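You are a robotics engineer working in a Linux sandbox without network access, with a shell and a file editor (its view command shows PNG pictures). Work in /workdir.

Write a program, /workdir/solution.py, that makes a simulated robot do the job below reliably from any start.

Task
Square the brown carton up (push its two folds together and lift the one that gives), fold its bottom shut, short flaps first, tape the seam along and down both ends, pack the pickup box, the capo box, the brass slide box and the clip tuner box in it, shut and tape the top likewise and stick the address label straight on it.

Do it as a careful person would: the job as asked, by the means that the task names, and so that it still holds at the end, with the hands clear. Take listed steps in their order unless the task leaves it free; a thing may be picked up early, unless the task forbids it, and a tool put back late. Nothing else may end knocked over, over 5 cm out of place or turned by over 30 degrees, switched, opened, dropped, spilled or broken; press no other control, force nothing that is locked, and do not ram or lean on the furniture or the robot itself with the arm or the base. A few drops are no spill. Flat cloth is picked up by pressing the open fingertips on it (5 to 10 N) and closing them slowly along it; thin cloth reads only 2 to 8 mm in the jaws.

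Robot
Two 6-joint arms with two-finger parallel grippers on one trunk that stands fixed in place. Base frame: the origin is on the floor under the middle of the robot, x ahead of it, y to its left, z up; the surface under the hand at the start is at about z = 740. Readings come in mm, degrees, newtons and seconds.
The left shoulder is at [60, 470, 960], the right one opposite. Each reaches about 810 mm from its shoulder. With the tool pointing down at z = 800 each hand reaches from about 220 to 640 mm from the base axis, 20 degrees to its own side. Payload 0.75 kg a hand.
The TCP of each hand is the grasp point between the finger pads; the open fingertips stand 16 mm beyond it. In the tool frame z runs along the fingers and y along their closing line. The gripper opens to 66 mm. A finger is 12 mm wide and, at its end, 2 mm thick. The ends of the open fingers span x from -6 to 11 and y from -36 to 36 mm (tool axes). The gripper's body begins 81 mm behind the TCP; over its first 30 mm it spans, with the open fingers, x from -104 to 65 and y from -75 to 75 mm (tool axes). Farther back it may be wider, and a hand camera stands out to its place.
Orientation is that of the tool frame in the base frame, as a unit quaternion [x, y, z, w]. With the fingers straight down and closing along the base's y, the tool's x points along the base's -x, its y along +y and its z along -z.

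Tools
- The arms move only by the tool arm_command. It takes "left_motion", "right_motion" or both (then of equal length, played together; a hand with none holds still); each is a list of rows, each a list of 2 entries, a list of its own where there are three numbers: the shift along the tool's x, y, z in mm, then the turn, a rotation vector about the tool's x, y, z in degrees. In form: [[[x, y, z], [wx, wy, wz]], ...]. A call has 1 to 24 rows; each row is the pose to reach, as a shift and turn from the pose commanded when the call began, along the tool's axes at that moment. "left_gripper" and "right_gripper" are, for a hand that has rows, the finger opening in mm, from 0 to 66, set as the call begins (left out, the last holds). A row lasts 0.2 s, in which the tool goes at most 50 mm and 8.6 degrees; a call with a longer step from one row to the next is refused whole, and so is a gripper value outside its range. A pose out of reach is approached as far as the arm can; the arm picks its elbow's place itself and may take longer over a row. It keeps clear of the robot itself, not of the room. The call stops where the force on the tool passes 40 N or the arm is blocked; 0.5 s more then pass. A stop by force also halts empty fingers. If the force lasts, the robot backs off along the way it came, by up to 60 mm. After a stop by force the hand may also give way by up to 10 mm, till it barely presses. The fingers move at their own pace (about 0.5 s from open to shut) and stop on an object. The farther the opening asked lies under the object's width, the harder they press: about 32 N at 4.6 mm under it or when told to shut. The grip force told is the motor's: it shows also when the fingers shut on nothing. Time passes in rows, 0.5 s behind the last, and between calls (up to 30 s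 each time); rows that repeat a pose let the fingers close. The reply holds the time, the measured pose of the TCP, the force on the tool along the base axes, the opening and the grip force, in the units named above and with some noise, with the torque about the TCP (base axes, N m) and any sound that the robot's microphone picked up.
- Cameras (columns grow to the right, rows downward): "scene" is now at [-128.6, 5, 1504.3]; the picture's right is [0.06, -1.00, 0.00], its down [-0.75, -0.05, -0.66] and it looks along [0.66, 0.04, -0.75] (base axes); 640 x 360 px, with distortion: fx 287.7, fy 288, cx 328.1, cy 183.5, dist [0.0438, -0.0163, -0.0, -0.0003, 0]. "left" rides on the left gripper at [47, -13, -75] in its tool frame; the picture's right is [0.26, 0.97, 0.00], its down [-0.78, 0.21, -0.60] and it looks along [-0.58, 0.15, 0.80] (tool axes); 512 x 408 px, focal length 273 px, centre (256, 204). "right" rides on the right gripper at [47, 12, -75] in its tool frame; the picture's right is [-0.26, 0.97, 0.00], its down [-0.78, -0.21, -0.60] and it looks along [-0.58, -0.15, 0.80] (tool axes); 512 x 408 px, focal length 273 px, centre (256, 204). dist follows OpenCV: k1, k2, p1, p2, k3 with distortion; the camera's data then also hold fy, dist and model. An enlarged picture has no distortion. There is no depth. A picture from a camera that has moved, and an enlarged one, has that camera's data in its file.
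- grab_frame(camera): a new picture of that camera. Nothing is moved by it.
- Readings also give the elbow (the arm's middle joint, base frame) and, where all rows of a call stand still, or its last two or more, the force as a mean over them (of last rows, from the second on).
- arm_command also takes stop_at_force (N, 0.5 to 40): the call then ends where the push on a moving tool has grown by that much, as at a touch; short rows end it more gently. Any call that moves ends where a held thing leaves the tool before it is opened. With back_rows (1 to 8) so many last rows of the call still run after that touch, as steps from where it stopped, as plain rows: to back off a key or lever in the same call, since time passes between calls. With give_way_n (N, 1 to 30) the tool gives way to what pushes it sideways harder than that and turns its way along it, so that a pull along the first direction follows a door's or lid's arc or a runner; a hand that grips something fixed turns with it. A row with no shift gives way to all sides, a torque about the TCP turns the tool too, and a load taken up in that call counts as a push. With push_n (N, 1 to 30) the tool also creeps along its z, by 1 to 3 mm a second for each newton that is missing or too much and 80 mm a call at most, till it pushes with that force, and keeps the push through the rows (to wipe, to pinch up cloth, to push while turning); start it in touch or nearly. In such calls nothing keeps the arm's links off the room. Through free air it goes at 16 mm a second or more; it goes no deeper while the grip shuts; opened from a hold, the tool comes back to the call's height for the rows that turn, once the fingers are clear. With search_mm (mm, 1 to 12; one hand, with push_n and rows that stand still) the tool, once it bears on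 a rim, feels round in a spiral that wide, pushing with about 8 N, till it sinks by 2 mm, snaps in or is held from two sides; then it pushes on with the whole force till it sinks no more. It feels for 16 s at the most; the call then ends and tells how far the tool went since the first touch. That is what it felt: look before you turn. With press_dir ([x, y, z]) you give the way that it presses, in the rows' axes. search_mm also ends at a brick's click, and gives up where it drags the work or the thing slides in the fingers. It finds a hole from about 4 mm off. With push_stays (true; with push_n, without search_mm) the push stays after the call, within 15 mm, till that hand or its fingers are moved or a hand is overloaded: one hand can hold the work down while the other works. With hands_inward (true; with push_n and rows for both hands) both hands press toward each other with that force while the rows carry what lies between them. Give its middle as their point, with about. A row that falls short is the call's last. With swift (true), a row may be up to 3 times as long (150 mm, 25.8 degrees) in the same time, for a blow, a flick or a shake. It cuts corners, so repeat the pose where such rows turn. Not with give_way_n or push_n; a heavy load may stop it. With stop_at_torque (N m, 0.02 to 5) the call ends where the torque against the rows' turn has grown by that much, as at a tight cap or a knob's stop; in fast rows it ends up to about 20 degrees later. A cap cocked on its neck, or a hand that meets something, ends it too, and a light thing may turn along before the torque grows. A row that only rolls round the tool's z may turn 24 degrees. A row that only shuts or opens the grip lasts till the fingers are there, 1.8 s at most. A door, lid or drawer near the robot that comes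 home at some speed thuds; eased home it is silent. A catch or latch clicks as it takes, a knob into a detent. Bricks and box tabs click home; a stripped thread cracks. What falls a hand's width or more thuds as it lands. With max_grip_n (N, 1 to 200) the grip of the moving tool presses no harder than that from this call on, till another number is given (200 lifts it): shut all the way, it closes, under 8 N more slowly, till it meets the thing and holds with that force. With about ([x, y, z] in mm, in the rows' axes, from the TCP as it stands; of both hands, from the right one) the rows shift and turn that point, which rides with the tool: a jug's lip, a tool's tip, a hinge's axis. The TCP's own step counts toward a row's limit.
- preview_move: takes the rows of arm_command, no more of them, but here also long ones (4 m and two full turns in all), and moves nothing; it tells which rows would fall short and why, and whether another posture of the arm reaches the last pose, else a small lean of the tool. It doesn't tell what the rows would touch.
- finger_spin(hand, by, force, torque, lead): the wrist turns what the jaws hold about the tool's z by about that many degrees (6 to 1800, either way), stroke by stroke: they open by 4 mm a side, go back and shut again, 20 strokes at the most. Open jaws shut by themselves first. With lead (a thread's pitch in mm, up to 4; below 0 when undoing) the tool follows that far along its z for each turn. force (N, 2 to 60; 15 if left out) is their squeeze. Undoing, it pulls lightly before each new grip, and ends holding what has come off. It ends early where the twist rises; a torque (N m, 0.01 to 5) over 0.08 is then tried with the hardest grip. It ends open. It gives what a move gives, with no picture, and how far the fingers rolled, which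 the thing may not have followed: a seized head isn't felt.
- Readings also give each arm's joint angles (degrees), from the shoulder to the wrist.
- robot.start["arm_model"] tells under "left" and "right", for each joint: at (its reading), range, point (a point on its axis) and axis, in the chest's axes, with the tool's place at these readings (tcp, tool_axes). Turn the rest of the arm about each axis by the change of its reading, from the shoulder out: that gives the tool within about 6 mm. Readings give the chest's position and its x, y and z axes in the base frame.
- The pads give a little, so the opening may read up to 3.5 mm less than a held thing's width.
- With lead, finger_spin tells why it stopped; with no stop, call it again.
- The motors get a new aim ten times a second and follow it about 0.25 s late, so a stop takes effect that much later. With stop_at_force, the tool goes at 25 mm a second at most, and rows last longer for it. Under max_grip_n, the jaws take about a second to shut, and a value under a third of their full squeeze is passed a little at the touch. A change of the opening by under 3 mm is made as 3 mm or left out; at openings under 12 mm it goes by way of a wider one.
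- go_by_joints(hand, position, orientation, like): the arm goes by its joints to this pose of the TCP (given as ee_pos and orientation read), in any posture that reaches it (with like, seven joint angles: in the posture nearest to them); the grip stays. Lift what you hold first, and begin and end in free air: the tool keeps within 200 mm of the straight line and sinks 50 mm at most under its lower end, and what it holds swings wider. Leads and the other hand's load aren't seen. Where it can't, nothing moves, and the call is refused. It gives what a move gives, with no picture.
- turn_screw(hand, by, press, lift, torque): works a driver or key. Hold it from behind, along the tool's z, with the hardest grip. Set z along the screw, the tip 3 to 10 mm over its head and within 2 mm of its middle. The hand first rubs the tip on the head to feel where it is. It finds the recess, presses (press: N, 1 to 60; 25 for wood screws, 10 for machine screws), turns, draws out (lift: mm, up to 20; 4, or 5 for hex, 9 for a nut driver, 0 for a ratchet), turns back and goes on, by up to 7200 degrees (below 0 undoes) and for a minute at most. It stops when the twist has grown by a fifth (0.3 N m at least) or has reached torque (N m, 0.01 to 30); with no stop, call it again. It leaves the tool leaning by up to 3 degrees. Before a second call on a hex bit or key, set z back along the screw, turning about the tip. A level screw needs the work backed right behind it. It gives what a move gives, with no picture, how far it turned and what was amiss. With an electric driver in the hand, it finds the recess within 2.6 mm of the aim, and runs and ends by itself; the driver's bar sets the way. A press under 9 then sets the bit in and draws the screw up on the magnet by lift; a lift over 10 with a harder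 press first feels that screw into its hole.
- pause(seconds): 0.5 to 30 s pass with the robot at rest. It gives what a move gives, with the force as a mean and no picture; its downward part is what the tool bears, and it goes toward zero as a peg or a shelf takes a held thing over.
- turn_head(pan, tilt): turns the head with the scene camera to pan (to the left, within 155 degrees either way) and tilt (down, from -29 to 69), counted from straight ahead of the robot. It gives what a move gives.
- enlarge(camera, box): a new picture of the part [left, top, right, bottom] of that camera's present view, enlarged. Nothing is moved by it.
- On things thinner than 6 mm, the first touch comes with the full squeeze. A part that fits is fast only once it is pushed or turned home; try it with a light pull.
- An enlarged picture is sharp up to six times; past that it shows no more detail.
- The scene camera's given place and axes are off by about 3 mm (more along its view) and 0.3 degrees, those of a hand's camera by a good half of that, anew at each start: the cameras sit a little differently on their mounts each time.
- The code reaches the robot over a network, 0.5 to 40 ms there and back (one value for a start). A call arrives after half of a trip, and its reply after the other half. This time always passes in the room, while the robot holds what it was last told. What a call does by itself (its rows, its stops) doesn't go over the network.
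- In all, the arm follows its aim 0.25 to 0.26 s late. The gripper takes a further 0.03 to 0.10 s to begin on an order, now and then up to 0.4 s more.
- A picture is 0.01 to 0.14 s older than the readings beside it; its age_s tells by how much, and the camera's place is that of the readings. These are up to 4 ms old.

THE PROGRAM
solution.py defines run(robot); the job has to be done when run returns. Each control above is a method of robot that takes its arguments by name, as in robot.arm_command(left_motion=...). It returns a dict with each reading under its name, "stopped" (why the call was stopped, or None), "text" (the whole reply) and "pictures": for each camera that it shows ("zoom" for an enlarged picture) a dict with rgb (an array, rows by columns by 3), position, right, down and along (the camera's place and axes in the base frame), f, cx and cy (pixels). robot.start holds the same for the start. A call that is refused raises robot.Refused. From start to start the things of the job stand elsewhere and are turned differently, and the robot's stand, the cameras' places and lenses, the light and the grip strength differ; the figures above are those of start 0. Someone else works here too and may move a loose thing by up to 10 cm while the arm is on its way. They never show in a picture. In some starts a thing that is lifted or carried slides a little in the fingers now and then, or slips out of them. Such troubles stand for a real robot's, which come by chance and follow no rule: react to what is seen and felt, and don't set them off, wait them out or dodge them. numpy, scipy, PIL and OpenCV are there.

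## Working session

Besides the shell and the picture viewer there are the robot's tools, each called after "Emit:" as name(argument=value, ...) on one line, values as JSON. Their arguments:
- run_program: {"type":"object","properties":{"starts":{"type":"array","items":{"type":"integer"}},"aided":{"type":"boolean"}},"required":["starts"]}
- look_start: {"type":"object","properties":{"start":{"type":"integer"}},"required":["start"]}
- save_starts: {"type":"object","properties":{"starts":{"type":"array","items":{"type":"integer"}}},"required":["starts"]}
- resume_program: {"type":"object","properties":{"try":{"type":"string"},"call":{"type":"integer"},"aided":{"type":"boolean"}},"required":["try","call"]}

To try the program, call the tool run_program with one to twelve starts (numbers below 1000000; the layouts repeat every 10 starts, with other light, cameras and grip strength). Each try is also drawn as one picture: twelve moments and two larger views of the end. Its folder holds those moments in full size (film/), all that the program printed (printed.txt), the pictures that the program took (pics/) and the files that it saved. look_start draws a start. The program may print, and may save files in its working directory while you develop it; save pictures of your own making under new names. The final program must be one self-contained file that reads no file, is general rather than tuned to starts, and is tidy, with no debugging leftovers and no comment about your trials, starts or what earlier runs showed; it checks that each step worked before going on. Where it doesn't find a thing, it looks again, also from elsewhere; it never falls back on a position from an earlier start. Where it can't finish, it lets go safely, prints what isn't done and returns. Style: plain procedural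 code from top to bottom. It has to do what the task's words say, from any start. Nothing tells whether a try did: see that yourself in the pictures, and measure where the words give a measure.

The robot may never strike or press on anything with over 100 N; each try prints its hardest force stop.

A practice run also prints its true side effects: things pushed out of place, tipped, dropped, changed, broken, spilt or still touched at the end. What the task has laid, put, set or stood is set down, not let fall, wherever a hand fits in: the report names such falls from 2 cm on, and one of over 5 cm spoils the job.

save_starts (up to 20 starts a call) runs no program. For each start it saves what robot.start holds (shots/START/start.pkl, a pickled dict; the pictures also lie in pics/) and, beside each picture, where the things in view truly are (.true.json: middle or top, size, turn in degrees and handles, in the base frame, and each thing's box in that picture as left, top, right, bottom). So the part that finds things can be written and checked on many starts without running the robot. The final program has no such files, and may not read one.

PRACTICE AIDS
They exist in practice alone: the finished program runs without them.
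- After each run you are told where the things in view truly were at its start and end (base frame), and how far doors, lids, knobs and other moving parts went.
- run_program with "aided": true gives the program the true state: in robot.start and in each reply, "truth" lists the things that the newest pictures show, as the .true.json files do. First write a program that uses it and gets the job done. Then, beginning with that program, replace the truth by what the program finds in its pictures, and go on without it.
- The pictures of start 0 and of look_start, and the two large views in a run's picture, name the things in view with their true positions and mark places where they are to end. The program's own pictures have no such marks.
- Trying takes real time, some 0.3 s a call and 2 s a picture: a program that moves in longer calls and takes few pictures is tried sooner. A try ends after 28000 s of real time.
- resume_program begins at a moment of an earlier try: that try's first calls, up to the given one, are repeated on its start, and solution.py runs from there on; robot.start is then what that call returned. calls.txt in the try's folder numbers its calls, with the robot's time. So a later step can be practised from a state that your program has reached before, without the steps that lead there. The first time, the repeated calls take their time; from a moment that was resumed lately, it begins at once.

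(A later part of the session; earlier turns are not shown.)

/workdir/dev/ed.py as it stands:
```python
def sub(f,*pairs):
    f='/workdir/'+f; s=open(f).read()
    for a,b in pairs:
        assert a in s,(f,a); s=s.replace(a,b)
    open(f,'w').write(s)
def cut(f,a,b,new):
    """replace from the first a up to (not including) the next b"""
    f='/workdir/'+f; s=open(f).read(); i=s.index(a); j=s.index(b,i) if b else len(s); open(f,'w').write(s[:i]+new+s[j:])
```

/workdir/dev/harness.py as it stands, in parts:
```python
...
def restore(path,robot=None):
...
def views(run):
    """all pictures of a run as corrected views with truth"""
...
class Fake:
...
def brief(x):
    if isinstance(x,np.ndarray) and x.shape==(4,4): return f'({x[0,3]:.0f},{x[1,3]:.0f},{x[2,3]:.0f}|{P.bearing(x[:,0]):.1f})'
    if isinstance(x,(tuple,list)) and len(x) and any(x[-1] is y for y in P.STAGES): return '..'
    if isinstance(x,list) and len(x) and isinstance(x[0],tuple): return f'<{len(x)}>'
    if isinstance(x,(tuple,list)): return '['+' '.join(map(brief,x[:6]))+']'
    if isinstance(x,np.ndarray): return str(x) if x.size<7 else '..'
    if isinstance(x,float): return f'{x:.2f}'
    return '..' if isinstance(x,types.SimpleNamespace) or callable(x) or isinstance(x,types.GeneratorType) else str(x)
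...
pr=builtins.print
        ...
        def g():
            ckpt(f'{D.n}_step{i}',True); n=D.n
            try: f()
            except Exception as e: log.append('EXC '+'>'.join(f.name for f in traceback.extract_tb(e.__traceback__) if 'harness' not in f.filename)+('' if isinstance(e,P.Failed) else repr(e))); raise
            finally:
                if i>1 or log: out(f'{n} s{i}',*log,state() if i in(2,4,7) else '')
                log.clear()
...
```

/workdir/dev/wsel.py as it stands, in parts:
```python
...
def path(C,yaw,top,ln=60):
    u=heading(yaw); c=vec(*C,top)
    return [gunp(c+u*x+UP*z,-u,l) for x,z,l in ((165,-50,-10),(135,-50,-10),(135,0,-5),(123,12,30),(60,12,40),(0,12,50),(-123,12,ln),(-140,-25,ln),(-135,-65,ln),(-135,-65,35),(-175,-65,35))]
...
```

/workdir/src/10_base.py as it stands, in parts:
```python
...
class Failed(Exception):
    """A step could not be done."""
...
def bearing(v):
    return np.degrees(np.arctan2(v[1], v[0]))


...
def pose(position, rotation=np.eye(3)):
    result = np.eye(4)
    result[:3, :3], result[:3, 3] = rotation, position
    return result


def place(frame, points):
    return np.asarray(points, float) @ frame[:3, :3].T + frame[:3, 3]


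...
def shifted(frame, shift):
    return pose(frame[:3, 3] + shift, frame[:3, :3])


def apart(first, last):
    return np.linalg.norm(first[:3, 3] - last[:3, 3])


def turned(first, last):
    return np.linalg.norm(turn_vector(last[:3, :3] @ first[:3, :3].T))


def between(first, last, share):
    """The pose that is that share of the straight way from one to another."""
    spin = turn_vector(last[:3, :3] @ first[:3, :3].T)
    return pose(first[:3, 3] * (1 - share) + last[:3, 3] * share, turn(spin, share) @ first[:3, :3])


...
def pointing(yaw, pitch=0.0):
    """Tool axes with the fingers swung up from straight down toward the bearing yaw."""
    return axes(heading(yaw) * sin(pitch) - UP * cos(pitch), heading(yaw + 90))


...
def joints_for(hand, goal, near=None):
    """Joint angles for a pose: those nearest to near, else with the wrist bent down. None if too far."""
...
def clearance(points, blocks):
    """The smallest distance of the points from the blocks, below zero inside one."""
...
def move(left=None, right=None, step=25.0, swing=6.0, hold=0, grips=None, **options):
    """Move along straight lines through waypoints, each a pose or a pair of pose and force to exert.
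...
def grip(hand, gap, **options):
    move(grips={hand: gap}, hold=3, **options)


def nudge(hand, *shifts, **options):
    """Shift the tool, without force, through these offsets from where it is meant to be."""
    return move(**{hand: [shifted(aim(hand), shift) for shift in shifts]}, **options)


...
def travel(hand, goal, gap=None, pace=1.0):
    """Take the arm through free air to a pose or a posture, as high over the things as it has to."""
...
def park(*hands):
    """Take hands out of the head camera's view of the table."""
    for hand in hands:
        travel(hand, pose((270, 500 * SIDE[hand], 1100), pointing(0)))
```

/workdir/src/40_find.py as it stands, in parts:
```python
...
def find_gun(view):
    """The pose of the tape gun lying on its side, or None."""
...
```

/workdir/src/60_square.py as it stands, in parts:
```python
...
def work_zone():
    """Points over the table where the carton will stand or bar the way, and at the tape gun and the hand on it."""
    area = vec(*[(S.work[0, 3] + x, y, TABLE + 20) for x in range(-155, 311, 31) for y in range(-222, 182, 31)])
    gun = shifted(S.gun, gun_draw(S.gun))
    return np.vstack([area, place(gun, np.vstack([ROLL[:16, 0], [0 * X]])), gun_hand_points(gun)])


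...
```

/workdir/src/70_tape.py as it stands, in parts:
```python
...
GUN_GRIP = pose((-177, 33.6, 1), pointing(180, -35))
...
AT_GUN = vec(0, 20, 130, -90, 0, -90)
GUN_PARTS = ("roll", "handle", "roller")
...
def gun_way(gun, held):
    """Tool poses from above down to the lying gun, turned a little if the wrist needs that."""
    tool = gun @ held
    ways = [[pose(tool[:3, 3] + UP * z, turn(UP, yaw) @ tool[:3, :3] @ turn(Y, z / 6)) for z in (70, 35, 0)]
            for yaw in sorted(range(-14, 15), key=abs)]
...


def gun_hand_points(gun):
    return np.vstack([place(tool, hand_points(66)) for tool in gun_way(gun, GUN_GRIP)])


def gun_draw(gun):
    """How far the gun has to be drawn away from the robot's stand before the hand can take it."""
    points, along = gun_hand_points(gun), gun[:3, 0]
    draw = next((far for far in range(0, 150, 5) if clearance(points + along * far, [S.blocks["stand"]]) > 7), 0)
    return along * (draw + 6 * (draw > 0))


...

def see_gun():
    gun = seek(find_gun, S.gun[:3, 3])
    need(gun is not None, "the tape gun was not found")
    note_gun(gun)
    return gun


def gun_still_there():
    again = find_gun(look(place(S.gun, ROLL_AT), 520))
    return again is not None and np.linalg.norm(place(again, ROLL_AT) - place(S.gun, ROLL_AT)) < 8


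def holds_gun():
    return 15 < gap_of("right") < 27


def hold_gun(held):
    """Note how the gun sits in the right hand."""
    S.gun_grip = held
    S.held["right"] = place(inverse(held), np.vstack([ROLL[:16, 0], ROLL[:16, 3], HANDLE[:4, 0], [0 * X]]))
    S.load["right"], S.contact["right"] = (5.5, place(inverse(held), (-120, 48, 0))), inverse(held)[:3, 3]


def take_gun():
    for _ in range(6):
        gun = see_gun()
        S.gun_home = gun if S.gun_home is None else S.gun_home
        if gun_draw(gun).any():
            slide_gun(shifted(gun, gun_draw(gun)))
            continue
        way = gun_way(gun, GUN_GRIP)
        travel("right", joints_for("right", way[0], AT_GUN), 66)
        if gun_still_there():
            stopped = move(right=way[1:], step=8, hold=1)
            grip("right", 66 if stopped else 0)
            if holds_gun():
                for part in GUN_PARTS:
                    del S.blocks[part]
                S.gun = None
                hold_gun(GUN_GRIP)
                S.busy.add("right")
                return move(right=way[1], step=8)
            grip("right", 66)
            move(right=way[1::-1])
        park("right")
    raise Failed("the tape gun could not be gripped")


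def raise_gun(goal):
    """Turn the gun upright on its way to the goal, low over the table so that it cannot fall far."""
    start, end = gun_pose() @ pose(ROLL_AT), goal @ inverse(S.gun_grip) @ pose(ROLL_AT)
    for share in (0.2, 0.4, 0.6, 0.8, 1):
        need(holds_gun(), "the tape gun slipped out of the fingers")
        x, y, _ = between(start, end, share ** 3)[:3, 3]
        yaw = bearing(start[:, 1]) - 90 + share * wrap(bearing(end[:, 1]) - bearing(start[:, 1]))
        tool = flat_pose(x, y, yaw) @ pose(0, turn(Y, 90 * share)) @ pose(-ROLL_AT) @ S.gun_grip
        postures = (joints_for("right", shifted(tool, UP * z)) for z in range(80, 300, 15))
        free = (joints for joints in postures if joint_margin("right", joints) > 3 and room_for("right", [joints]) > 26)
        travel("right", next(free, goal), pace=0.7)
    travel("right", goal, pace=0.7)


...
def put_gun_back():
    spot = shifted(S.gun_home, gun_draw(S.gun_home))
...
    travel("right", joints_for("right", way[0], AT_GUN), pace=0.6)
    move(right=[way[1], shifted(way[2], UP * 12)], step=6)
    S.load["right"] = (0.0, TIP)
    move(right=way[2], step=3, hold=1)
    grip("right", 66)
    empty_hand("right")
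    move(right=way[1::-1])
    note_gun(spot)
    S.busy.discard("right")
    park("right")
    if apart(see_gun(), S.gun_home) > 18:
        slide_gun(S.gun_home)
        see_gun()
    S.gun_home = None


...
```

View /workdir/tmp/a.png

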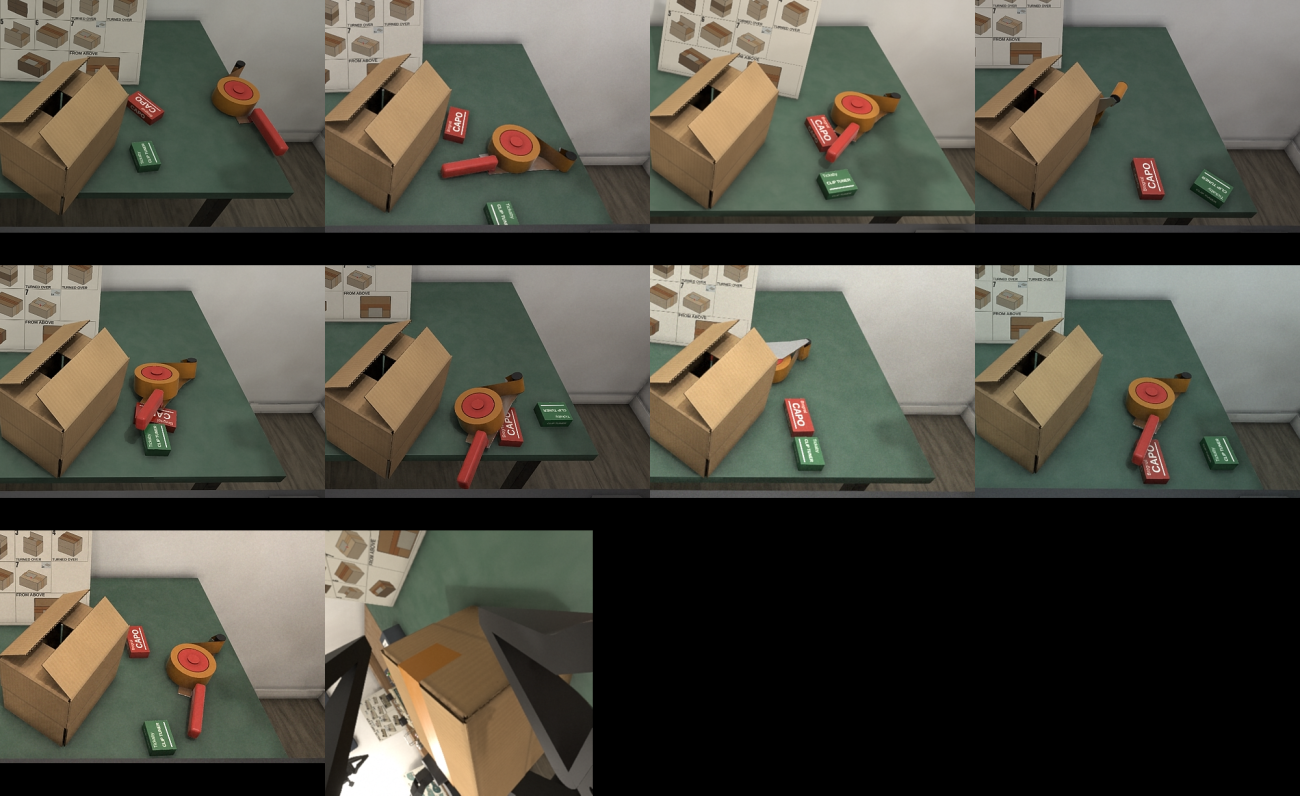

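```bash
cd /workdir && python - <<'EOF'
import sys; sys.path.insert(0,'dev')
from ed import *
cut('src/70_tape.py','def gun_draw(gun):','def see_gun():','''def gun_spot(gun):
    """Where the hand can take the gun: where it lies, or drawn away from the robot's stand as far as need be."""
    points, along = gun_hand_points(gun), gun[:3, 0]
    draw = next((far for far in range(0, 150, 5) if clearance(points + along * far, [S.blocks["stand"]]) > 7), 0)
    return shifted(gun, along * (draw + 6)) if draw else gun


def slide_gun(goal):
    """Take the lying gun by the top of its neck and slide it to the goal."""
    held = pose((-192, 33.6, 16), pointing(0, 8))
    travel("right", shifted(S.gun @ held, UP * 60), 66)
    if gun_still_there() and not move(right=S.gun @ held, step=8, hold=1):
        S.gun_home = S.gun if S.gun_home is None else S.gun_home
        grip("right", 0)
        move(right=[shifted(between(S.gun, goal, share) @ held, UP * 2) for share in (0.25, 0.5, 0.75, 1)],
             step=6, swing=2, hold=1)
        grip("right", 66)
    nudge("right", UP * 60)
    park("right")


''')
cut('src/70_tape.py','def take_gun():','def raise_gun(','''def take_gun():
    """Grip the gun and lift it. If it has slipped and lies elsewhere, slide it back first."""
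    for _ in range(6):
        gun = see_gun()
        spot = gun_spot(gun if S.gun_home is None else S.gun_home)
        if gun_spot(gun) is not gun or apart(gun, spot) > 30 or turned(gun, spot) > 15:
            slide_gun(spot)
            continue
        way = gun_way(gun, GUN_GRIP)
        travel("right", joints_for("right", way[0], AT_GUN), 66)
        if gun_still_there():
            stopped = move(right=way[1:], step=8, hold=1)
            grip("right", 66 if stopped else 0)
            if holds_gun():
                for part in GUN_PARTS:
                    del S.blocks[part]
                S.gun, S.gun_home = None, gun if S.gun_home is None else S.gun_home
                hold_gun(GUN_GRIP)
                S.busy.add("right")
                return move(right=way[1], step=8)
            grip("right", 66)
            move(right=way[1::-1])
        park("right")
    raise Failed("the tape gun could not be gripped")


''')
sub('src/70_tape.py',("shifted(S.gun_home, gun_draw(S.gun_home))","gun_spot(S.gun_home)"))
sub('src/60_square.py',("shifted(S.gun, gun_draw(S.gun))","gun_spot(S.gun)"))
EOF
grep -n gun_draw src/*.py; cat > tmp/v.py <<'EOF'
import sys; sys.path.insert(0,'/workdir/dev')
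from harness import *
from prog import *
for d in sorted(glob.glob('runs/116_*'))[:9]:
    restore(glob.glob(d+'/ck_*dropped.pkl')[0][5:]); v=views(d[5:])[-1]; g=find_gun(v); t=[x for k,x in v.truth.items() if 'gun' in k]
    pr(d,None if g is None else (place(g,(-146,33.6,0)),round(bearing(g[:,0]))),[(x['centre'],x['yaw'],x.get('tilt')) for x in t],brief(S.gun_home))
EOF
python tmp/v.py
```

```text
runs/116_start200 (array([ 539.2, -590.6,  769. ]), 4) [] (663,-482,769|4.9)
runs/116_start201 (array([ 362.3, -341.3,  769. ]), -80) [([378.0, -344.0, 769.0], -79.0, 0)] (532,-452,769|-6.4)
runs/116_start202 (array([ 463.7, -446.6,  769. ]), -47) [([476.0, -432.0, 776.0], -44.0, 7)] (669,-551,769|-3.4)
runs/116_start203 None [] (613,-377,769|10.4)
runs/116_start204 (array([ 449.7, -318.7,  769. ]), -40) [([455.0, -299.0, 791.0], -36.0, 20)] (649,-391,769|22.3)
runs/116_start205 (array([ 349.9, -302.6,  769. ]), -34) [([355.0, -276.0, 780.0], -30.0, 22)] (664,-387,769|10.0)
runs/116_start206 None [] (666,-403,769|2.1)
runs/116_start207 (array([ 391.9, -356.6,  769. ]), -32) [([399.0, -339.0, 776.0], -32.0, 7)] (562,-382,769|9.5)
runs/116_start208 (array([ 398.2, -405.9,  769. ]), -23) [([407.0, -391.0, 769.0], -23.0, 0)] (514,-377,769|10.3)
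```

```bash
cd /workdir; ls; wc -l src/*.py; cat solution.py; cat tmp/whole.py; cat tmp/drop.py; cat dev/l.sh
```

```text
dev
out.txt
pics
runs
shots
solution.py
src
start0
tmp
  434 src/10_base.py
  188 src/20_cam.py
   88 src/30_see.py
  142 src/40_find.py
  145 src/45_carton.py
  159 src/50_boxes.py
  203 src/60_square.py
  138 src/65_flaps.py
  252 src/70_tape.py
  127 src/75_flip.py
  107 src/80_label.py
   77 src/90_run.py
 2060 total
import sys; sys.path.insert(0,'/workdir/dev'); sys.path.insert(0,'/workdir/tmp')
from harness import *
from drop import dropper
def run(robot):
    dropper(robot)
    lg=P.let_go
    class Stop(BaseException): pass
    def let_go():
        lg()
        if getattr(S,'gun_home',None) is None: return
        ckpt(f'{D.n}_dropped')
        D.tag='peek'; P.look(P.vec(500,-300,760),620); out({k:v for k,v in D.last.get('tape gun',{}).items() if k!='box'})
        raise Stop()
    P.let_go=let_go
    try: whole(robot,last=4,gaze=False)
    except Stop: pass
    away()
import sys; sys.path.insert(0,'/workdir/dev')
from harness import *
def run(robot): whole(robot)
import sys; sys.path.insert(0,'/workdir/dev')
from harness import *
def dropper(robot,at=None):
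    """practice only: open the fingers part-way through the gun's travel"""
    rng=np.random.default_rng(int(abs(robot.start['left_ee_pos'][0]*10+robot.start['right_ee_pos'][1]*1000)))
    at=rng.uniform(.5,5) if at is None else at
    play=P.play; leg=[0]
    def w(steps,grips,options):
        names=[f.name for f in traceback.extract_stack()]
        if 'raise_gun' in names and names[-2]=='travel':
            leg[0]+=1; r=steps['right']
            if leg[0]==int(at)+1:
                k=max(1,min(int(len(r)*(at%1)),len(r)-2))
                play({'right':r[:k]},{},{}); G=P.gun_pose(); out('DROP at',round(at,2),'roll at',P.place(G,P.ROLL_AT),'x',G[:3,0],'z',G[:3,2])
                play({'right':r[k:k+1]*3},{'right':30},{}); play({'right':r[k:k+1]*3},{'right':0},{})
                return play({'right':r[k+1:]},{},{})
            res=play(steps,grips,options); d=P.read_joints('right')+S.offset['right']-S.joints['right']
            if abs(d).max()>4: out('leg',leg[0],len(r),'joint diff',d)
            return res
        return play(steps,grips,options)
    P.play=w
#!/bin/bash
# l.sh [n]: out.txt of the last batch
cd /workdir; N=${1:-$(ls runs | sort -V | tail -1 | cut -d_ -f1)}; for d in runs/${N}_*; do echo "== $d"; cat $d/out.txt | grep -v "${2:-zzzz}" | cut -c1-${3:-190}; done
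```

```bash
cd /workdir; cat dev/harness.py; cat src/90_run.py
```

```text
"""dev harness: loads src/*.py as one module P, wraps the robot, checkpoints"""
import sys,os,glob,pickle,types,builtins,traceback,time
import numpy as np, cv2
np.set_printoptions(precision=1,suppress=True,linewidth=170)
def source(): return ''.join(open(f).read() for f in sorted(glob.glob('/workdir/src/*.py')))
def load():
    m=types.ModuleType('prog'); sys.modules['prog']=m; src=source(); fn=f'/tmp/prog_{os.getpid()}.py'; open(fn,'w').write(src)
    exec(compile(src,fn,'exec'),m.__dict__); return m
P=load(); S=P.S
def out(*a):
    with open('out.txt','a') as f: builtins.print(*a,file=f)
P.print=out
class D: n=0; truth={}; last={}; pics=[]; tag=''
class Proxy:
    def __init__(s,r): s._r=r; s.start=r.start; s.Refused=r.Refused
    def __getattr__(s,name):
        def f(**k):
            D.n+=1
            r=getattr(s._r,name)(**k)
            if r.get('stopped'): out(f'  [{D.n}] STOP',r['stopped'].replace('the force on the tool passed its limit ','').replace(' (the readings are from after the stop)','').replace('; the commanded pose is now the measured one',''))
            for key in r:
                if 'out of reach' in key or key=='heard' and set(r[key].replace(',','').split())-{'rip','snap'}: out(f'  [{D.n}]',key,':',r[key])
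            if 'truth' in r and r['pictures']:
                D.last={t['name'].replace('brown carton ',''):t for t in r['truth']}; D.truth.update(D.last)
            if r['pictures']:
                with open('views.pkl','ab') as fh: pickle.dump(dict(n=D.n,tag=D.tag,png={k:cv2.imencode('.png',np.asarray(v['rgb']))[1] for k,v in r['pictures'].items()},truth=D.last if 'truth' in r else None,pic={k:{a:b for a,b in v.items() if a!='rgb'} for k,v in r['pictures'].items()},head_error=getattr(S,'head_error',None),joints=dict(getattr(S,'joints',{})),cam_error=P.camera_error(k['camera'],P.read_joints(k['camera'])) if k.get('camera') in getattr(S,'mount_error',{}) else np.eye(4)),fh)
            return r
        return f
def ckpt(name,quiet=False):
    d={k:v for k,v in vars(S).items() if k!='robot'}; d['reading']={k:v for k,v in d['reading'].items() if k!='pictures'}
    pickle.dump(dict(S=d,n=D.n,truth=D.truth),open(f'ck_{name}.pkl','wb')); quiet or out(f'CKPT {name} {D.n} t={S.reading["time_s"]}')
def restore(path,robot=None):
    d=pickle.load(open('/workdir/runs/'+path,'rb')); vars(S).update(d['S']); D.n=d['n']; D.truth=d['truth']; S.robot=robot
    if 'gun_home' not in d['S'] or 'gun_place' in d['S']: S.gun_home=None if S.gun is not None else S.gun_home
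    if 'backdrop' in d['S'] and 'backdrop_masks' not in d['S']:
        lk=P.look; P.look=lambda p,h:S.backdrop; P.note_backdrop(); P.look=lk
    if hasattr(S,'white') and not isinstance(S.white,dict):
        n=int(path.split('/')[0].split('start')[1]); st=pickle.load(open(f'/workdir/shots/{n}/start.pkl','rb')) if os.path.exists(f'/workdir/shots/{n}') else None
        S.white={'scene':S.white,**{h:P.white_point(P.as_view(st['pictures'][h])) if st else S.white for h in P.HANDS}}
        for v in (S.head,getattr(S,'backdrop',S.head)): v.camera='scene'
def main(robot,body,ck=None):
    robot=Proxy(robot)
    try:
        if ck: restore(ck,robot)
        else: P.begin(robot)
        body()
    except Exception as e: out(repr(e),[f'{f.name}:{f.line[:60]}' for f in traceback.extract_tb(e.__traceback__) if 'harness' not in f.filename][-4:])
def flaps():
    t=D.last; c=t.get('brown carton',{})
    out('   T',' '.join(f"{''.join(w[0] for w in k.split())}={v['now']:.0f}" for k,v in t.items() if 'now' in v and abs(v['now'])>1.5 and k not in('back wall',)),'|',c.get('centre'),c.get('yaw'),c.get('tilt'),*[v for k,v in t.items() if 'tape' in k and 'gun' not in k])
def rep(tag='',hs=('left','right')):
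    s=f'[{D.n}] {tag}'
    for h in hs:
        a,b=P.actual(h),P.aim(h); s+=f" | {h[0]} {a[:3,3]} e{a[:3,3]-b[:3,3]} r{P.turn_vector(a[:3,:3]@b[:3,:3].T)} gap{P.gap_of(h)}"
    out(s)
def views(run):
    """all pictures of a run as corrected views with truth"""
    from PIL import Image
    res=[]; files=sorted(glob.glob(f'/workdir/runs/{run}/pics/*.png'),key=lambda f:int(os.path.basename(f).split('_')[0])); files=[f for f in files if not os.path.basename(f).startswith('000')]
    with open(f'/workdir/runs/{run}/views.pkl','rb') as f:
        while 1:
            try: d=pickle.load(f)
            except EOFError: return res
            for k,p in d['pic'].items():
                rgb=cv2.imdecode(d['png'][k],1) if 'png' in d else np.array(Image.open(files.pop(0)).convert('RGB'))
                v=P.corrected(P.as_view(dict(p,rgb=rgb),'scene' if k=='zoom' else k),d['head_error'] if k in('zoom','scene') else d.get('cam_error',np.eye(4)))
                v.n,v.tag,v.truth,v.kind,v.joints=d['n'],d['tag'],d['truth'],k,d['joints']; res.append(v)
class Fake:
    """ideal robot for dry runs of motions"""
    class Refused(Exception): pass
    def __init__(s,start): s.start=start; s.r={k:v for k,v in start.items() if k!='truth'}; s.r['pictures']={}; s.rows=0
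    def put(s,h,T):
        q0=np.array(s.r[h+'_joint angles'])[P.READ_JOINTS]; q=P.joints_for(h,S.base[h]@T,q0)
        assert q is not None,'fake: out of reach'
        if abs(q-q0).max()>30: builtins.print('!! jump',h,q0,q,D.n)
        if ((q<P.LIMITS[0]+.2)|(q>P.LIMITS[1]-.2)).any(): builtins.print('!! limit',h,q,D.n)
        s.r[h+'_joint angles']=np.insert(q,2,0).tolist(); s.r[h+'_ee_pos']=T[:3,3].tolist(); s.r[h+'_orientation']=P.Rotation.from_matrix(T[:3,:3]).as_quat().tolist()
    def arm_command(s,**k):
        for h in P.HANDS:
            last=S.sent[h]
            if h+'_gripper' in k: s.r[h+'_finger_gap']=k[h+'_gripper']
            for d,w in k.get(h+'_motion',[]):
                T=S.sent[h]@P.pose(d,P.turn(np.array(w))); c=P.inverse(last)@T; last=T; s.rows+=1
                if np.linalg.norm(c[:3,3])>50 or np.linalg.norm(P.turn_vector(c[:3,:3]))>8.6: builtins.print('!! row too long',h,D.n)
                s.put(h,T)
        return dict(s.r)
    def go_by_joints(s,hand,position,orientation,like): s.put(hand,P.pose(position,P.Rotation.from_quat(orientation).as_matrix())); return dict(s.r)
    def turn_head(s,**k): return dict(s.r)
    def pause(s,**k): return dict(s.r)
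    def grab_frame(s,camera): return dict(s.r,pictures={camera:pickle.load(open('/workdir/shots/0/start.pkl','rb'))['pictures'][camera]})
    def enlarge(s,**k): return dict(s.r,pictures={'zoom':s.grab_frame('scene')['pictures']['scene']})

PAL=dict(table=(40,80,50),green=(0,255,0),blue=(0,80,255),red=(255,0,0),brown=(200,160,110),orange=(255,120,0),yellow=(255,255,0),white=(255,255,255),dark=(70,70,70))
def seg(v):
    im=np.zeros_like(v.rgb); im[:]=(120,0,120)
    for k,m in P.colours(v).items(): im[m]=PAL[k]
    return im
def draw(v,faces,col=(0,255,255),im=None,k=1):
    if im is None: im=cv2.resize(v.rgb,None,fx=k,fy=k,interpolation=cv2.INTER_CUBIC)
    cv2.polylines(im,list(np.round(((P.project(v,faces)+.5)*k-.5)*16).astype(np.int32)),True,col,1,cv2.LINE_AA,4); return im
def sheet(ims,cols,sc=1,fn='/workdir/tmp/a.png'):
    h=max(i.shape[0] for i in ims); w=max(i.shape[1] for i in ims); M=np.zeros((-(-len(ims)//cols)*h,cols*w,3),np.uint8)
    for k,i in enumerate(ims): M[k//cols*h:k//cols*h+i.shape[0],k%cols*w:k%cols*w+i.shape[1]]=i
    cv2.imwrite(fn,cv2.resize(M,None,fx=sc,fy=sc,interpolation=cv2.INTER_AREA)[...,::-1])
def away(): S.robot.turn_head(pan=150,tilt=-25)
def replay(V):
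    """make look() return the saved view whose centre is nearest to the point"""
    def look(p,h):
        return min(V,key=lambda v:np.linalg.norm(P.project(v,p)-(320,179))+300*abs(np.log(358*P.place(P.inverse(v.frame),p)[2]/v.f/h)))
    P.look=look
def brief(x):
    if isinstance(x,np.ndarray) and x.shape==(4,4): return f'({x[0,3]:.0f},{x[1,3]:.0f},{x[2,3]:.0f}|{P.bearing(x[:,0]):.1f})'
    if isinstance(x,(tuple,list)) and len(x) and any(x[-1] is y for y in P.STAGES): return '..'
    if isinstance(x,list) and len(x) and isinstance(x[0],tuple): return f'<{len(x)}>'
    if isinstance(x,(tuple,list)): return '['+' '.join(map(brief,x[:6]))+']'
    if isinstance(x,np.ndarray): return str(x) if x.size<7 else '..'
    if isinstance(x,float): return f'{x:.2f}'
    return '..' if isinstance(x,types.SimpleNamespace) or callable(x) or isinstance(x,types.GeneratorType) else str(x)
def spy(*names,after=None,pic=None):
    for name in names:
        def w(*a,_f=getattr(P,name),_n=name,**k):
            ckpt(f'{D.n}_{_n}',True)
            r=_f(*a,**k); out(f'[{D.n}] {_n}',*map(brief,a),'->',brief(r))
            if after: after()
            return r
        setattr(P,name,w)
def peek(p=None,h=420):
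    D.tag='peek'; P.look(P.vec(S.work[0,3],-40,860) if p is None else P.vec(*p),h); D.tag=''; flaps()
def steps(*names):
    for n in names:
        f,*a=n if isinstance(n,tuple) else (n,)
        getattr(P,f)(*a); ckpt(f+''.join(str(int(x)) for x in a))
pr=builtins.print
def trace(p=None,h=420,names=('move',),hands=True):
    """picture + truth after every move"""
    for name in names:
        def w(*a,_f=getattr(P,name),**k):
            r=_f(*a,**k); hs=[x for x in P.HANDS if k.get(x) is not None]
            fr=[f for f in traceback.extract_stack() if 'prog_' in f.filename or 'solution' in f.filename]
            if hs: out(f'[{D.n}] {fr[-1].name}',*[f'{x[0]}{P.actual(x)[:3,3]} lag{P.lag(x)} r{P.turn_vector(P.actual(x)[:3,:3]@P.aim(x)[:3,:3].T).round()}' for x in hs]); peek(p,h)
            return r
        setattr(P,name,w)
def fest(h):
    """force that the tool exerts, from the joints' lag"""
    q=P.read_joints(h)+S.offset[h]; qs=P.joints_for(h,S.base[h]@S.sent[h],P.read_joints(h))-P.read_joints(h)
    l0=P.spring_lead(h,q,np.zeros(3))[0]; A=np.column_stack([P.spring_lead(h,q,e)[0]-l0 for e in np.eye(3)])
    return np.linalg.lstsq(A,qs-l0,rcond=None)[0]

def gunlog(top):
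    G=P.inverse(top)@P.gun_pose(); out('      roller',G[:3,3],'lean',round(np.degrees(np.arctan2(G[0,0],-G[2,0]))),'gap',P.gap_of('right'),'F',fest('right')@top[:3,:3],'L',P.place(P.inverse(top),P.fingertips('left')),fest('left')@top[:3,:3],D.last.get('brown carton',{}).get('centre'))
def farlook(rim):
    top=P.see_carton(rim,[P.SHUT])[0]; eye=P.place(top,(P.END+110,-150,40)); cam=P.pose(eye,P.axes(P.place(top,(P.END,0,-35))-eye,-P.UP))
    q=max((P.joints_for('right',cam@P.pose(0,P.turn(P.UP,r))@P.inverse(S.mount['right'])) for r in (0,90,-90,180)),key=lambda q:min(P.joint_margin('right',q),10)+(q is not None and min(P.room_for('right',[q]),30)))
    P.travel('right',q,66); D.tag='peek'; P.hand_look('right'); D.tag=''

def state():
    t=D.last; c=t.get('brown carton',{})
    return ' '.join(f"{''.join(w[0] for w in k.split())}={v['now']:.0f}" for k,v in t.items() if 'now' in v and abs(v['now'])>2.5 and abs(v['now']-90)>2.5 and k not in('back wall',))+f" @{np.array(c.get('centre',[0,0])[:2]).astype(int)} {c.get('yaw')}"
def whole(robot,ck=None,first=0,last=99,names=('drag_flat','slide_gun','open_tube','carry_box','sway_tube','shift_carton','fold_short_flap','fold_long_flap','hold_shut','take_gun','start_tape','end_tape','is_taped','turn_over','take_label','label_error'),gaze=True):
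    """the real run(), with a checkpoint per step and per named function"""
    robot=Proxy(robot); log=[]
    for name in names:
        def w(*a,_f=getattr(P,name),_n=name,**k):
            n=D.n; ckpt(f'{n}_{_n}',True)
            try: r=_f(*a,**k)
            except Exception: log.append(f'{n}:{_n}!'); raise
            x=[str(v) for v in a if isinstance(v,(str,int))][:2]
            log.append(f"{n}:{_n.replace('fold_','').replace('_flap','').replace('carry_box','')}{'('+x[0][:6]+')' if x else ''}"+('='+brief(r) if _n in('open_tube','is_taped','label_error') else '')); return r
        setattr(P,name,w)
    def wrapped(i,name,f):
        def g():
            ckpt(f'{D.n}_step{i}',True); n=D.n
            try: f()
            except Exception as e: log.append('EXC '+'>'.join(f.name for f in traceback.extract_tb(e.__traceback__) if 'harness' not in f.filename)+('' if isinstance(e,P.Failed) else repr(e))); raise
            finally:
                if i>1 or log: out(f'{n} s{i}',*log,state() if i in(2,4,7) else '')
                log.clear()
        return name,g
    P.STEPS=tuple(wrapped(i,*s) for i,s in enumerate(P.STEPS))[first:last+1]
    if ck: restore(ck,robot); P.begin=lambda r:None
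    try: P.run(robot)
    except Exception as e: out('CRASH',repr(e))
    ckpt(f'{D.n}_end',True)
    if gaze: away()

# ---------------------------------------------------------------- the job

def begin(robot):
    S.robot, S.reading, S.heard, S.adrift = robot, robot.start, "", set(HANDS)
    S.head_error, S.gun, S.gun_home, S.busy, S.unpacked = np.eye(4), None, None, set(), list(BOXES)
    S.blocks = {"table": block(flat_pose(600, 0, 0, TABLE - 200), (1200, 2400, 200)),
                "stand": block(flat_pose(0, 0, 0, 633), (360, 1400, 200))}
    for name in ("offset", "joints", "force", "way", "sent", "gap", "load", "contact", "held", "base", "mount",
                 "mount_error", "white"):
        setattr(S, name, {})
    for hand in HANDS:
        S.offset[hand], S.base[hand], S.gap[hand] = np.zeros(6), np.eye(4), gap_of(hand)
        empty_hand(hand)
        view = as_view(robot.start["pictures"][hand], hand)
        S.mount[hand], S.white[hand] = inverse(actual(hand)) @ view.frame, white_point(view)
        anchor_command(hand)


def look_around():
    note_backdrop()
    S.work = flat_pose(max(405, S.table_edge + 105), -72, -36)


def let_go():
    """Set down what the hands hold, open them and take them out of the way."""
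    for hand in HANDS[::-1]:
        if hand == "right" and S.gun is None and S.gun_home is not None:
            if holds_gun():
                nudge(hand, UP * 40, step=10)
                put_gun_back()
            else:
                note_gun(S.gun_home)
        elif len(S.held[hand]):
            height = int(place(aim(hand), S.held[hand])[:, 2].min() - TABLE)
            lower_box(hand, shifted(aim(hand), -UP * height), height)
        empty_hand(hand)
        move(**{hand: actual(hand)}, grips={hand: max(S.gap[hand], min(gap_of(hand) + 12, 66))}, hold=3)
        S.busy.discard(hand)
    park(*HANDS)


STEPS = (("calibrate the arms", calibrate),
         ("look at the table", look_around),
         ("square the carton up", square_carton),
         ("stand it bottom up", stand_carton),
         ("shut and tape its bottom", lambda: seal(BOTTOM_UP)),
         ("turn it over", flip_carton),
         ("pack the boxes", pack_boxes),
         ("shut and tape its top", lambda: seal(UPRIGHT)),
         ("lay the label on it", lay_label),
         ("press the label down", smooth_label))


def attempt(action):
    """Do something. Returns what went wrong, or None."""
    try:
        action()
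    except Exception as trouble:
        return str(trouble) or type(trouble).__name__
    return None


def run(robot):
    begin(robot)
    for index, (name, step) in enumerate(STEPS):
        for _ in range(4):
            S.blocked = []
            trouble = attempt(step)
            if trouble is None:
                break
            print(f"Trouble in the step '{name}': {trouble}.")
            attempt(let_go)
        else:
            print("Not done:", "; ".join(name for name, _ in STEPS[index:]) + ".")
            return
    print("Done: the carton is packed, taped and labelled.")
```

```bash
cd /workdir; cat src/70_tape.py
```

```text
# ---------------------------------------------------------------- taping

GUN_GRIP = pose((-177, 33.6, 1), pointing(180, -35))
# From postures like this one the wrist can roll the gun the short way round to the carton.
AT_GUN = vec(0, 20, 130, -90, 0, -90)
GUN_PARTS = ("roll", "handle", "roller")
ROLLER = 12.0
NOSE = np.vstack([drum(0, 0, ROLLER, -24, 24), prism(vec([-11, -6], [-9, -5], [-57, 85], [-59, 84]), -24, 24)])
END = LENGTH / 2 + 3
WALL, OVER, TAPE_DOWN = END + ROLLER, ROLLER + 1.5, 55.0


def gun_way(gun, held):
    """Tool poses from above down to the lying gun, turned a little if the wrist needs that."""
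    tool = gun @ held
    ways = [[pose(tool[:3, 3] + UP * z, turn(UP, yaw) @ tool[:3, :3] @ turn(Y, z / 6)) for z in (70, 35, 0)]
            for yaw in sorted(range(-14, 15), key=abs)]
    return max(ways, key=lambda way: min(path_joints("right", way, AT_GUN)[1], 4))


def gun_hand_points(gun):
    return np.vstack([place(tool, hand_points(66)) for tool in gun_way(gun, GUN_GRIP)])


def gun_spot(gun):
    """Where the hand can take the gun: where it lies, or drawn away from the robot's stand as far as need be."""
    points, along = gun_hand_points(gun), gun[:3, 0]
    draw = next((far for far in range(0, 150, 5) if clearance(points + along * far, [S.blocks["stand"]]) > 7), 0)
    return shifted(gun, along * (draw + 6)) if draw else gun


def slide_gun(goal):
    """Take the lying gun by the top of its neck and slide it to the goal."""
    held = pose((-192, 33.6, 16), pointing(0, 8))
    travel("right", shifted(S.gun @ held, UP * 60), 66)
    if gun_still_there() and not move(right=S.gun @ held, step=8, hold=1):
        S.gun_home = S.gun if S.gun_home is None else S.gun_home
        grip("right", 0)
        move(right=[shifted(between(S.gun, goal, share) @ held, UP * 2) for share in (0.25, 0.5, 0.75, 1)],
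             step=6, swing=2, hold=1)
        grip("right", 66)
    nudge("right", UP * 60)
    park("right")


def see_gun():
    gun = seek(find_gun, S.gun[:3, 3])
    need(gun is not None, "the tape gun was not found")
    note_gun(gun)
    return gun


def gun_still_there():
    again = find_gun(look(place(S.gun, ROLL_AT), 520))
    return again is not None and np.linalg.norm(place(again, ROLL_AT) - place(S.gun, ROLL_AT)) < 8


def holds_gun():
    return 15 < gap_of("right") < 27


def hold_gun(held):
    """Note how the gun sits in the right hand."""
    S.gun_grip = held
    S.held["right"] = place(inverse(held), np.vstack([ROLL[:16, 0], ROLL[:16, 3], HANDLE[:4, 0], [0 * X]]))
    S.load["right"], S.contact["right"] = (5.5, place(inverse(held), (-120, 48, 0))), inverse(held)[:3, 3]


def take_gun():
    """Grip the gun and lift it. If it has slipped and lies elsewhere, slide it back first."""
    for _ in range(6):
        gun = see_gun()
        spot = gun_spot(gun if S.gun_home is None else S.gun_home)
        if gun_spot(gun) is not gun or apart(gun, spot) > 30 or turned(gun, spot) > 15:
            slide_gun(spot)
            continue
        way = gun_way(gun, GUN_GRIP)
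        travel("right", joints_for("right", way[0], AT_GUN), 66)
        if gun_still_there():
            stopped = move(right=way[1:], step=8, hold=1)
            grip("right", 66 if stopped else 0)
            if holds_gun():
                for part in GUN_PARTS:
                    del S.blocks[part]
                S.gun, S.gun_home = None, gun if S.gun_home is None else S.gun_home
                hold_gun(GUN_GRIP)
                S.busy.add("right")
                return move(right=way[1], step=8)
            grip("right", 66)
            move(right=way[1::-1])
        park("right")
    raise Failed("the tape gun could not be gripped")


def raise_gun(goal):
    """Turn the gun upright on its way to the goal, low over the table so that it cannot fall far."""
    start, end = gun_pose() @ pose(ROLL_AT), goal @ inverse(S.gun_grip) @ pose(ROLL_AT)
    for share in (0.2, 0.4, 0.6, 0.8, 1):
        need(holds_gun(), "the tape gun slipped out of the fingers")
        x, y, _ = between(start, end, share ** 3)[:3, 3]
        yaw = bearing(start[:, 1]) - 90 + share * wrap(bearing(end[:, 1]) - bearing(start[:, 1]))
        tool = flat_pose(x, y, yaw) @ pose(0, turn(Y, 90 * share)) @ pose(-ROLL_AT) @ S.gun_grip
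        postures = (joints_for("right", shifted(tool, UP * z)) for z in range(80, 300, 15))
        free = (joints for joints in postures if joint_margin("right", joints) > 3 and room_for("right", [joints]) > 26)
        travel("right", next(free, goal), pace=0.7)
    travel("right", goal, pace=0.7)


def gun_in_hand(view, tool):
    """How the gun sits in the fingers, in which it may have tipped and slid; None if it is not seen there."""
    masks = colours(view)
    parts = [(np.vstack([ROLL, NOSE]), evidence(masks, "orange", "red") + 1.3 * masks["brown"] - masks["white"]),
             (HANDLE, evidence(masks, "red") - masks["white"])]

    def held(values):
        return GUN_GRIP @ pose(values[:3], turn(values[3:]))

    def merit(values):
        fit = sum(covered(view, place(tool @ inverse(held(values)), faces), weights) for faces, weights in parts)
        return fit - np.sum((values / (2, 0.3, 2, 0.3, 4, 0.3)) ** 2)

    guesses = [vec(x, 0, z, 0, tip, 0) for tip in range(-24, 25, 6) for x in (-10, 0, 10) for z in (-10, 0, 10)]
    values = climb(merit, max(guesses, key=merit), vec(4, 1, 4, 1, 3, 1), 3)[0]
    roll = outline(view, place(tool @ inverse(held(values)), ROLL))
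    return held(values) if cv2.mean(parts[0][1], roll)[0] > 0.35 else None


def put_gun_back():
    spot = gun_spot(S.gun_home)
    way = gun_way(spot, pose(S.gun_grip[:3, 3] * (1, 1, 0), GUN_GRIP[:3, :3]))
    travel("right", joints_for("right", way[0], AT_GUN), pace=0.6)
    move(right=[way[1], shifted(way[2], UP * 12)], step=6)
    S.load["right"] = (0.0, TIP)
    move(right=way[2], step=3, hold=1)
    grip("right", 66)
    empty_hand("right")
    move(right=way[1::-1])
    note_gun(spot)
    S.busy.discard("right")
    park("right")
    if apart(see_gun(), S.gun_home) > 18:
        slide_gun(S.gun_home)
        see_gun()
    S.gun_home = None


def roller_at(top, along, height, lean, force=np.zeros(3)):
    """A waypoint with the gun's roller over the seam's line and its handle leaning toward the near end."""
    nose = X * sin(lean) - UP * cos(lean)
    return at(top, pose((along, 0, height), np.column_stack([nose, np.cross(-Y, nose), -Y])) @ S.gun_grip, force)


def beside_tape(aside, height):
    """The left fingers where they press on the carton once the gun has passed."""
    return tip_at(vec(35, 55 + aside, 6 + height), pointing(-48, 48))


def roll(top, *stations, brace=None, step=6):
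    """Take the roller through stations; the left hand, if it braces the carton, pushes so hard along the seam."""
    holding = None if brace is None else (aim("left"), top[:3, 0] * brace - UP * 17)
    return move(left=holding, right=[roller_at(top, *station) for station in stations], step=step, swing=3, hold=1)


def roller_place(top):
    return place(inverse(top), gun_pose()[:3, 3])


def start_tape(rim, force):
    """Roll the tape's end up the far wall and onto the seam. The push may slide the carton, so it is looked at anew."""
    top = see_carton(rim, [SHUT])[0]
    roll(top, (WALL + 25, -35, -15), (WALL + 4, -TAPE_DOWN, -15), brace=0, step=12)
    roll(top, (WALL, -TAPE_DOWN, -15, -X * force), brace=force - 4.5)
    roll(top, (WALL, 0, -10, -X * force), (WALL - 4, OVER + 2, 0, -X * 4), (END - 16, OVER + 4, 15), brace=3)
    for inset in (16, 28, 40):
        top = see_carton(rim, [SHUT])[0]
        roll(top, (END - inset, OVER + 3, 18), (END - inset, OVER, 20, -UP * 12), brace=0)
        if roller_place(top)[2] > 3:
            roll(top, (70, OVER, 22, -UP * 12))
            return top
        roll(top, (WALL, OVER, 15), (END, OVER + 8, 15))
    raise Failed("the roller could not be brought onto the seam")


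def end_tape(top, force):
    """Roll the tape along the seam and down the near wall, and cut it there."""
    lifted = shifted(aim("left"), UP * 35 - top[:3, 0] * 20)
    move(left=[lifted, top @ tip_at(vec(-60, 140, 45), pointing(-10, 30)), top @ beside_tape(80, 35)], step=20)
    roll(top, (-50, OVER, 28, -UP * 12), step=8)
    move(left=[top @ beside_tape(0, 25), top @ beside_tape(0, 6), at(top, beside_tape(0, 0), -UP * 17)], step=10,
         grips={"left": 0}, hold=1)
    roll(top, (8 - END, OVER, 32, -UP * 12), (-END, OVER, 48, -UP * 8), (-WALL, 0, 58, -UP * 2))
    for beyond in (4, 10, 16, 22):
        roll(top, (-WALL - beyond, -14, 62))
        if roller_place(top)[2] < -5:
            break
    roll(top, (-WALL, -14, 62, X * force), brace=4.5 - force)
    roll(top, (-WALL, 7 - TAPE_DOWN, 62, X * force), step=4)
    S.heard = ""
    for lean in (45, 35, 27, 20):
        if "snap" not in S.heard:
            roll(top, (-WALL, 7 - TAPE_DOWN, lean, X * 5))
    clear = roller_at(top, -WALL - 35, 7 - TAPE_DOWN, 35)[0]
    move(right=[shifted(clear, top[:3, :3] @ shift) for shift in vec([0, 0, 0], [0, -70, 55], [70, -170, 65])], step=15)
    nudge("left", UP * 70)
    S.busy.discard("left")


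def tape_seam(rim, force):
    top = see_carton(rim, [SHUT])[0]
    take_gun()
    raise_gun(roller_at(top, END + 55, 40, 5)[0])
    held = gun_in_hand(look(place(top, (END + 40, 0, 170)), 400), actual("right"))
    need(holds_gun() and held is not None, "the tape gun slipped out of the fingers")
    hold_gun(held)
    move(right=roller_at(top, END + 45, 20, 0))
    end_tape(start_tape(rim, force), force)
    put_gun_back()
    park("left")


def under_tape(view, top, end=0):
    """The share of the seam that is under tape, or that of the upper part of the far (1) or near (-1) wall."""
    strip = cuboid(vec(0, 12, 28), END * end, 0, -33) if end else cuboid(vec(LENGTH - 10, 12, 0), low=3)
    return cv2.mean(colours(view)["orange"].astype(np.float32), outline(view, place(top, strip)))[0]


def is_taped(rim):
    """Whether the tape shows along the seam and down both ends. The far end is looked at from the right hand."""
    top, angles = see_carton(rim)
    view = look(top[:3, 3], 360)
    if angles.min() < 80 or min(under_tape(view, top), under_tape(view, top, -1)) < 0.9:
        return False
    eye, wall = place(top, [(END + 110, -150, 50), (END, 0, -25)])
    postures = [joints_for("right", pose(eye, axes(wall - eye, -UP) @ turn(UP, spin)) @ inverse(S.mount["right"]))
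                for spin in range(0, 360, 30)]
    postures = [joints for joints in postures if joint_margin("right", joints) > 5]
    travel("right", max(postures, key=lambda joints: room_for("right", [joints])), 66)
    share = under_tape(hand_look("right"), top, 1)
    park("right")
    return share > 0.8


def seal(rim):
    """Shut the flaps that are uppermost and tape them, if need be once more and harder."""
    for force in (7.5, 9, 10):
        shut_flaps(rim)
        tape_seam(rim, force)
        if is_taped(rim):
            return
    raise Failed("the tape did not stick all along the seam and down both ends")
```

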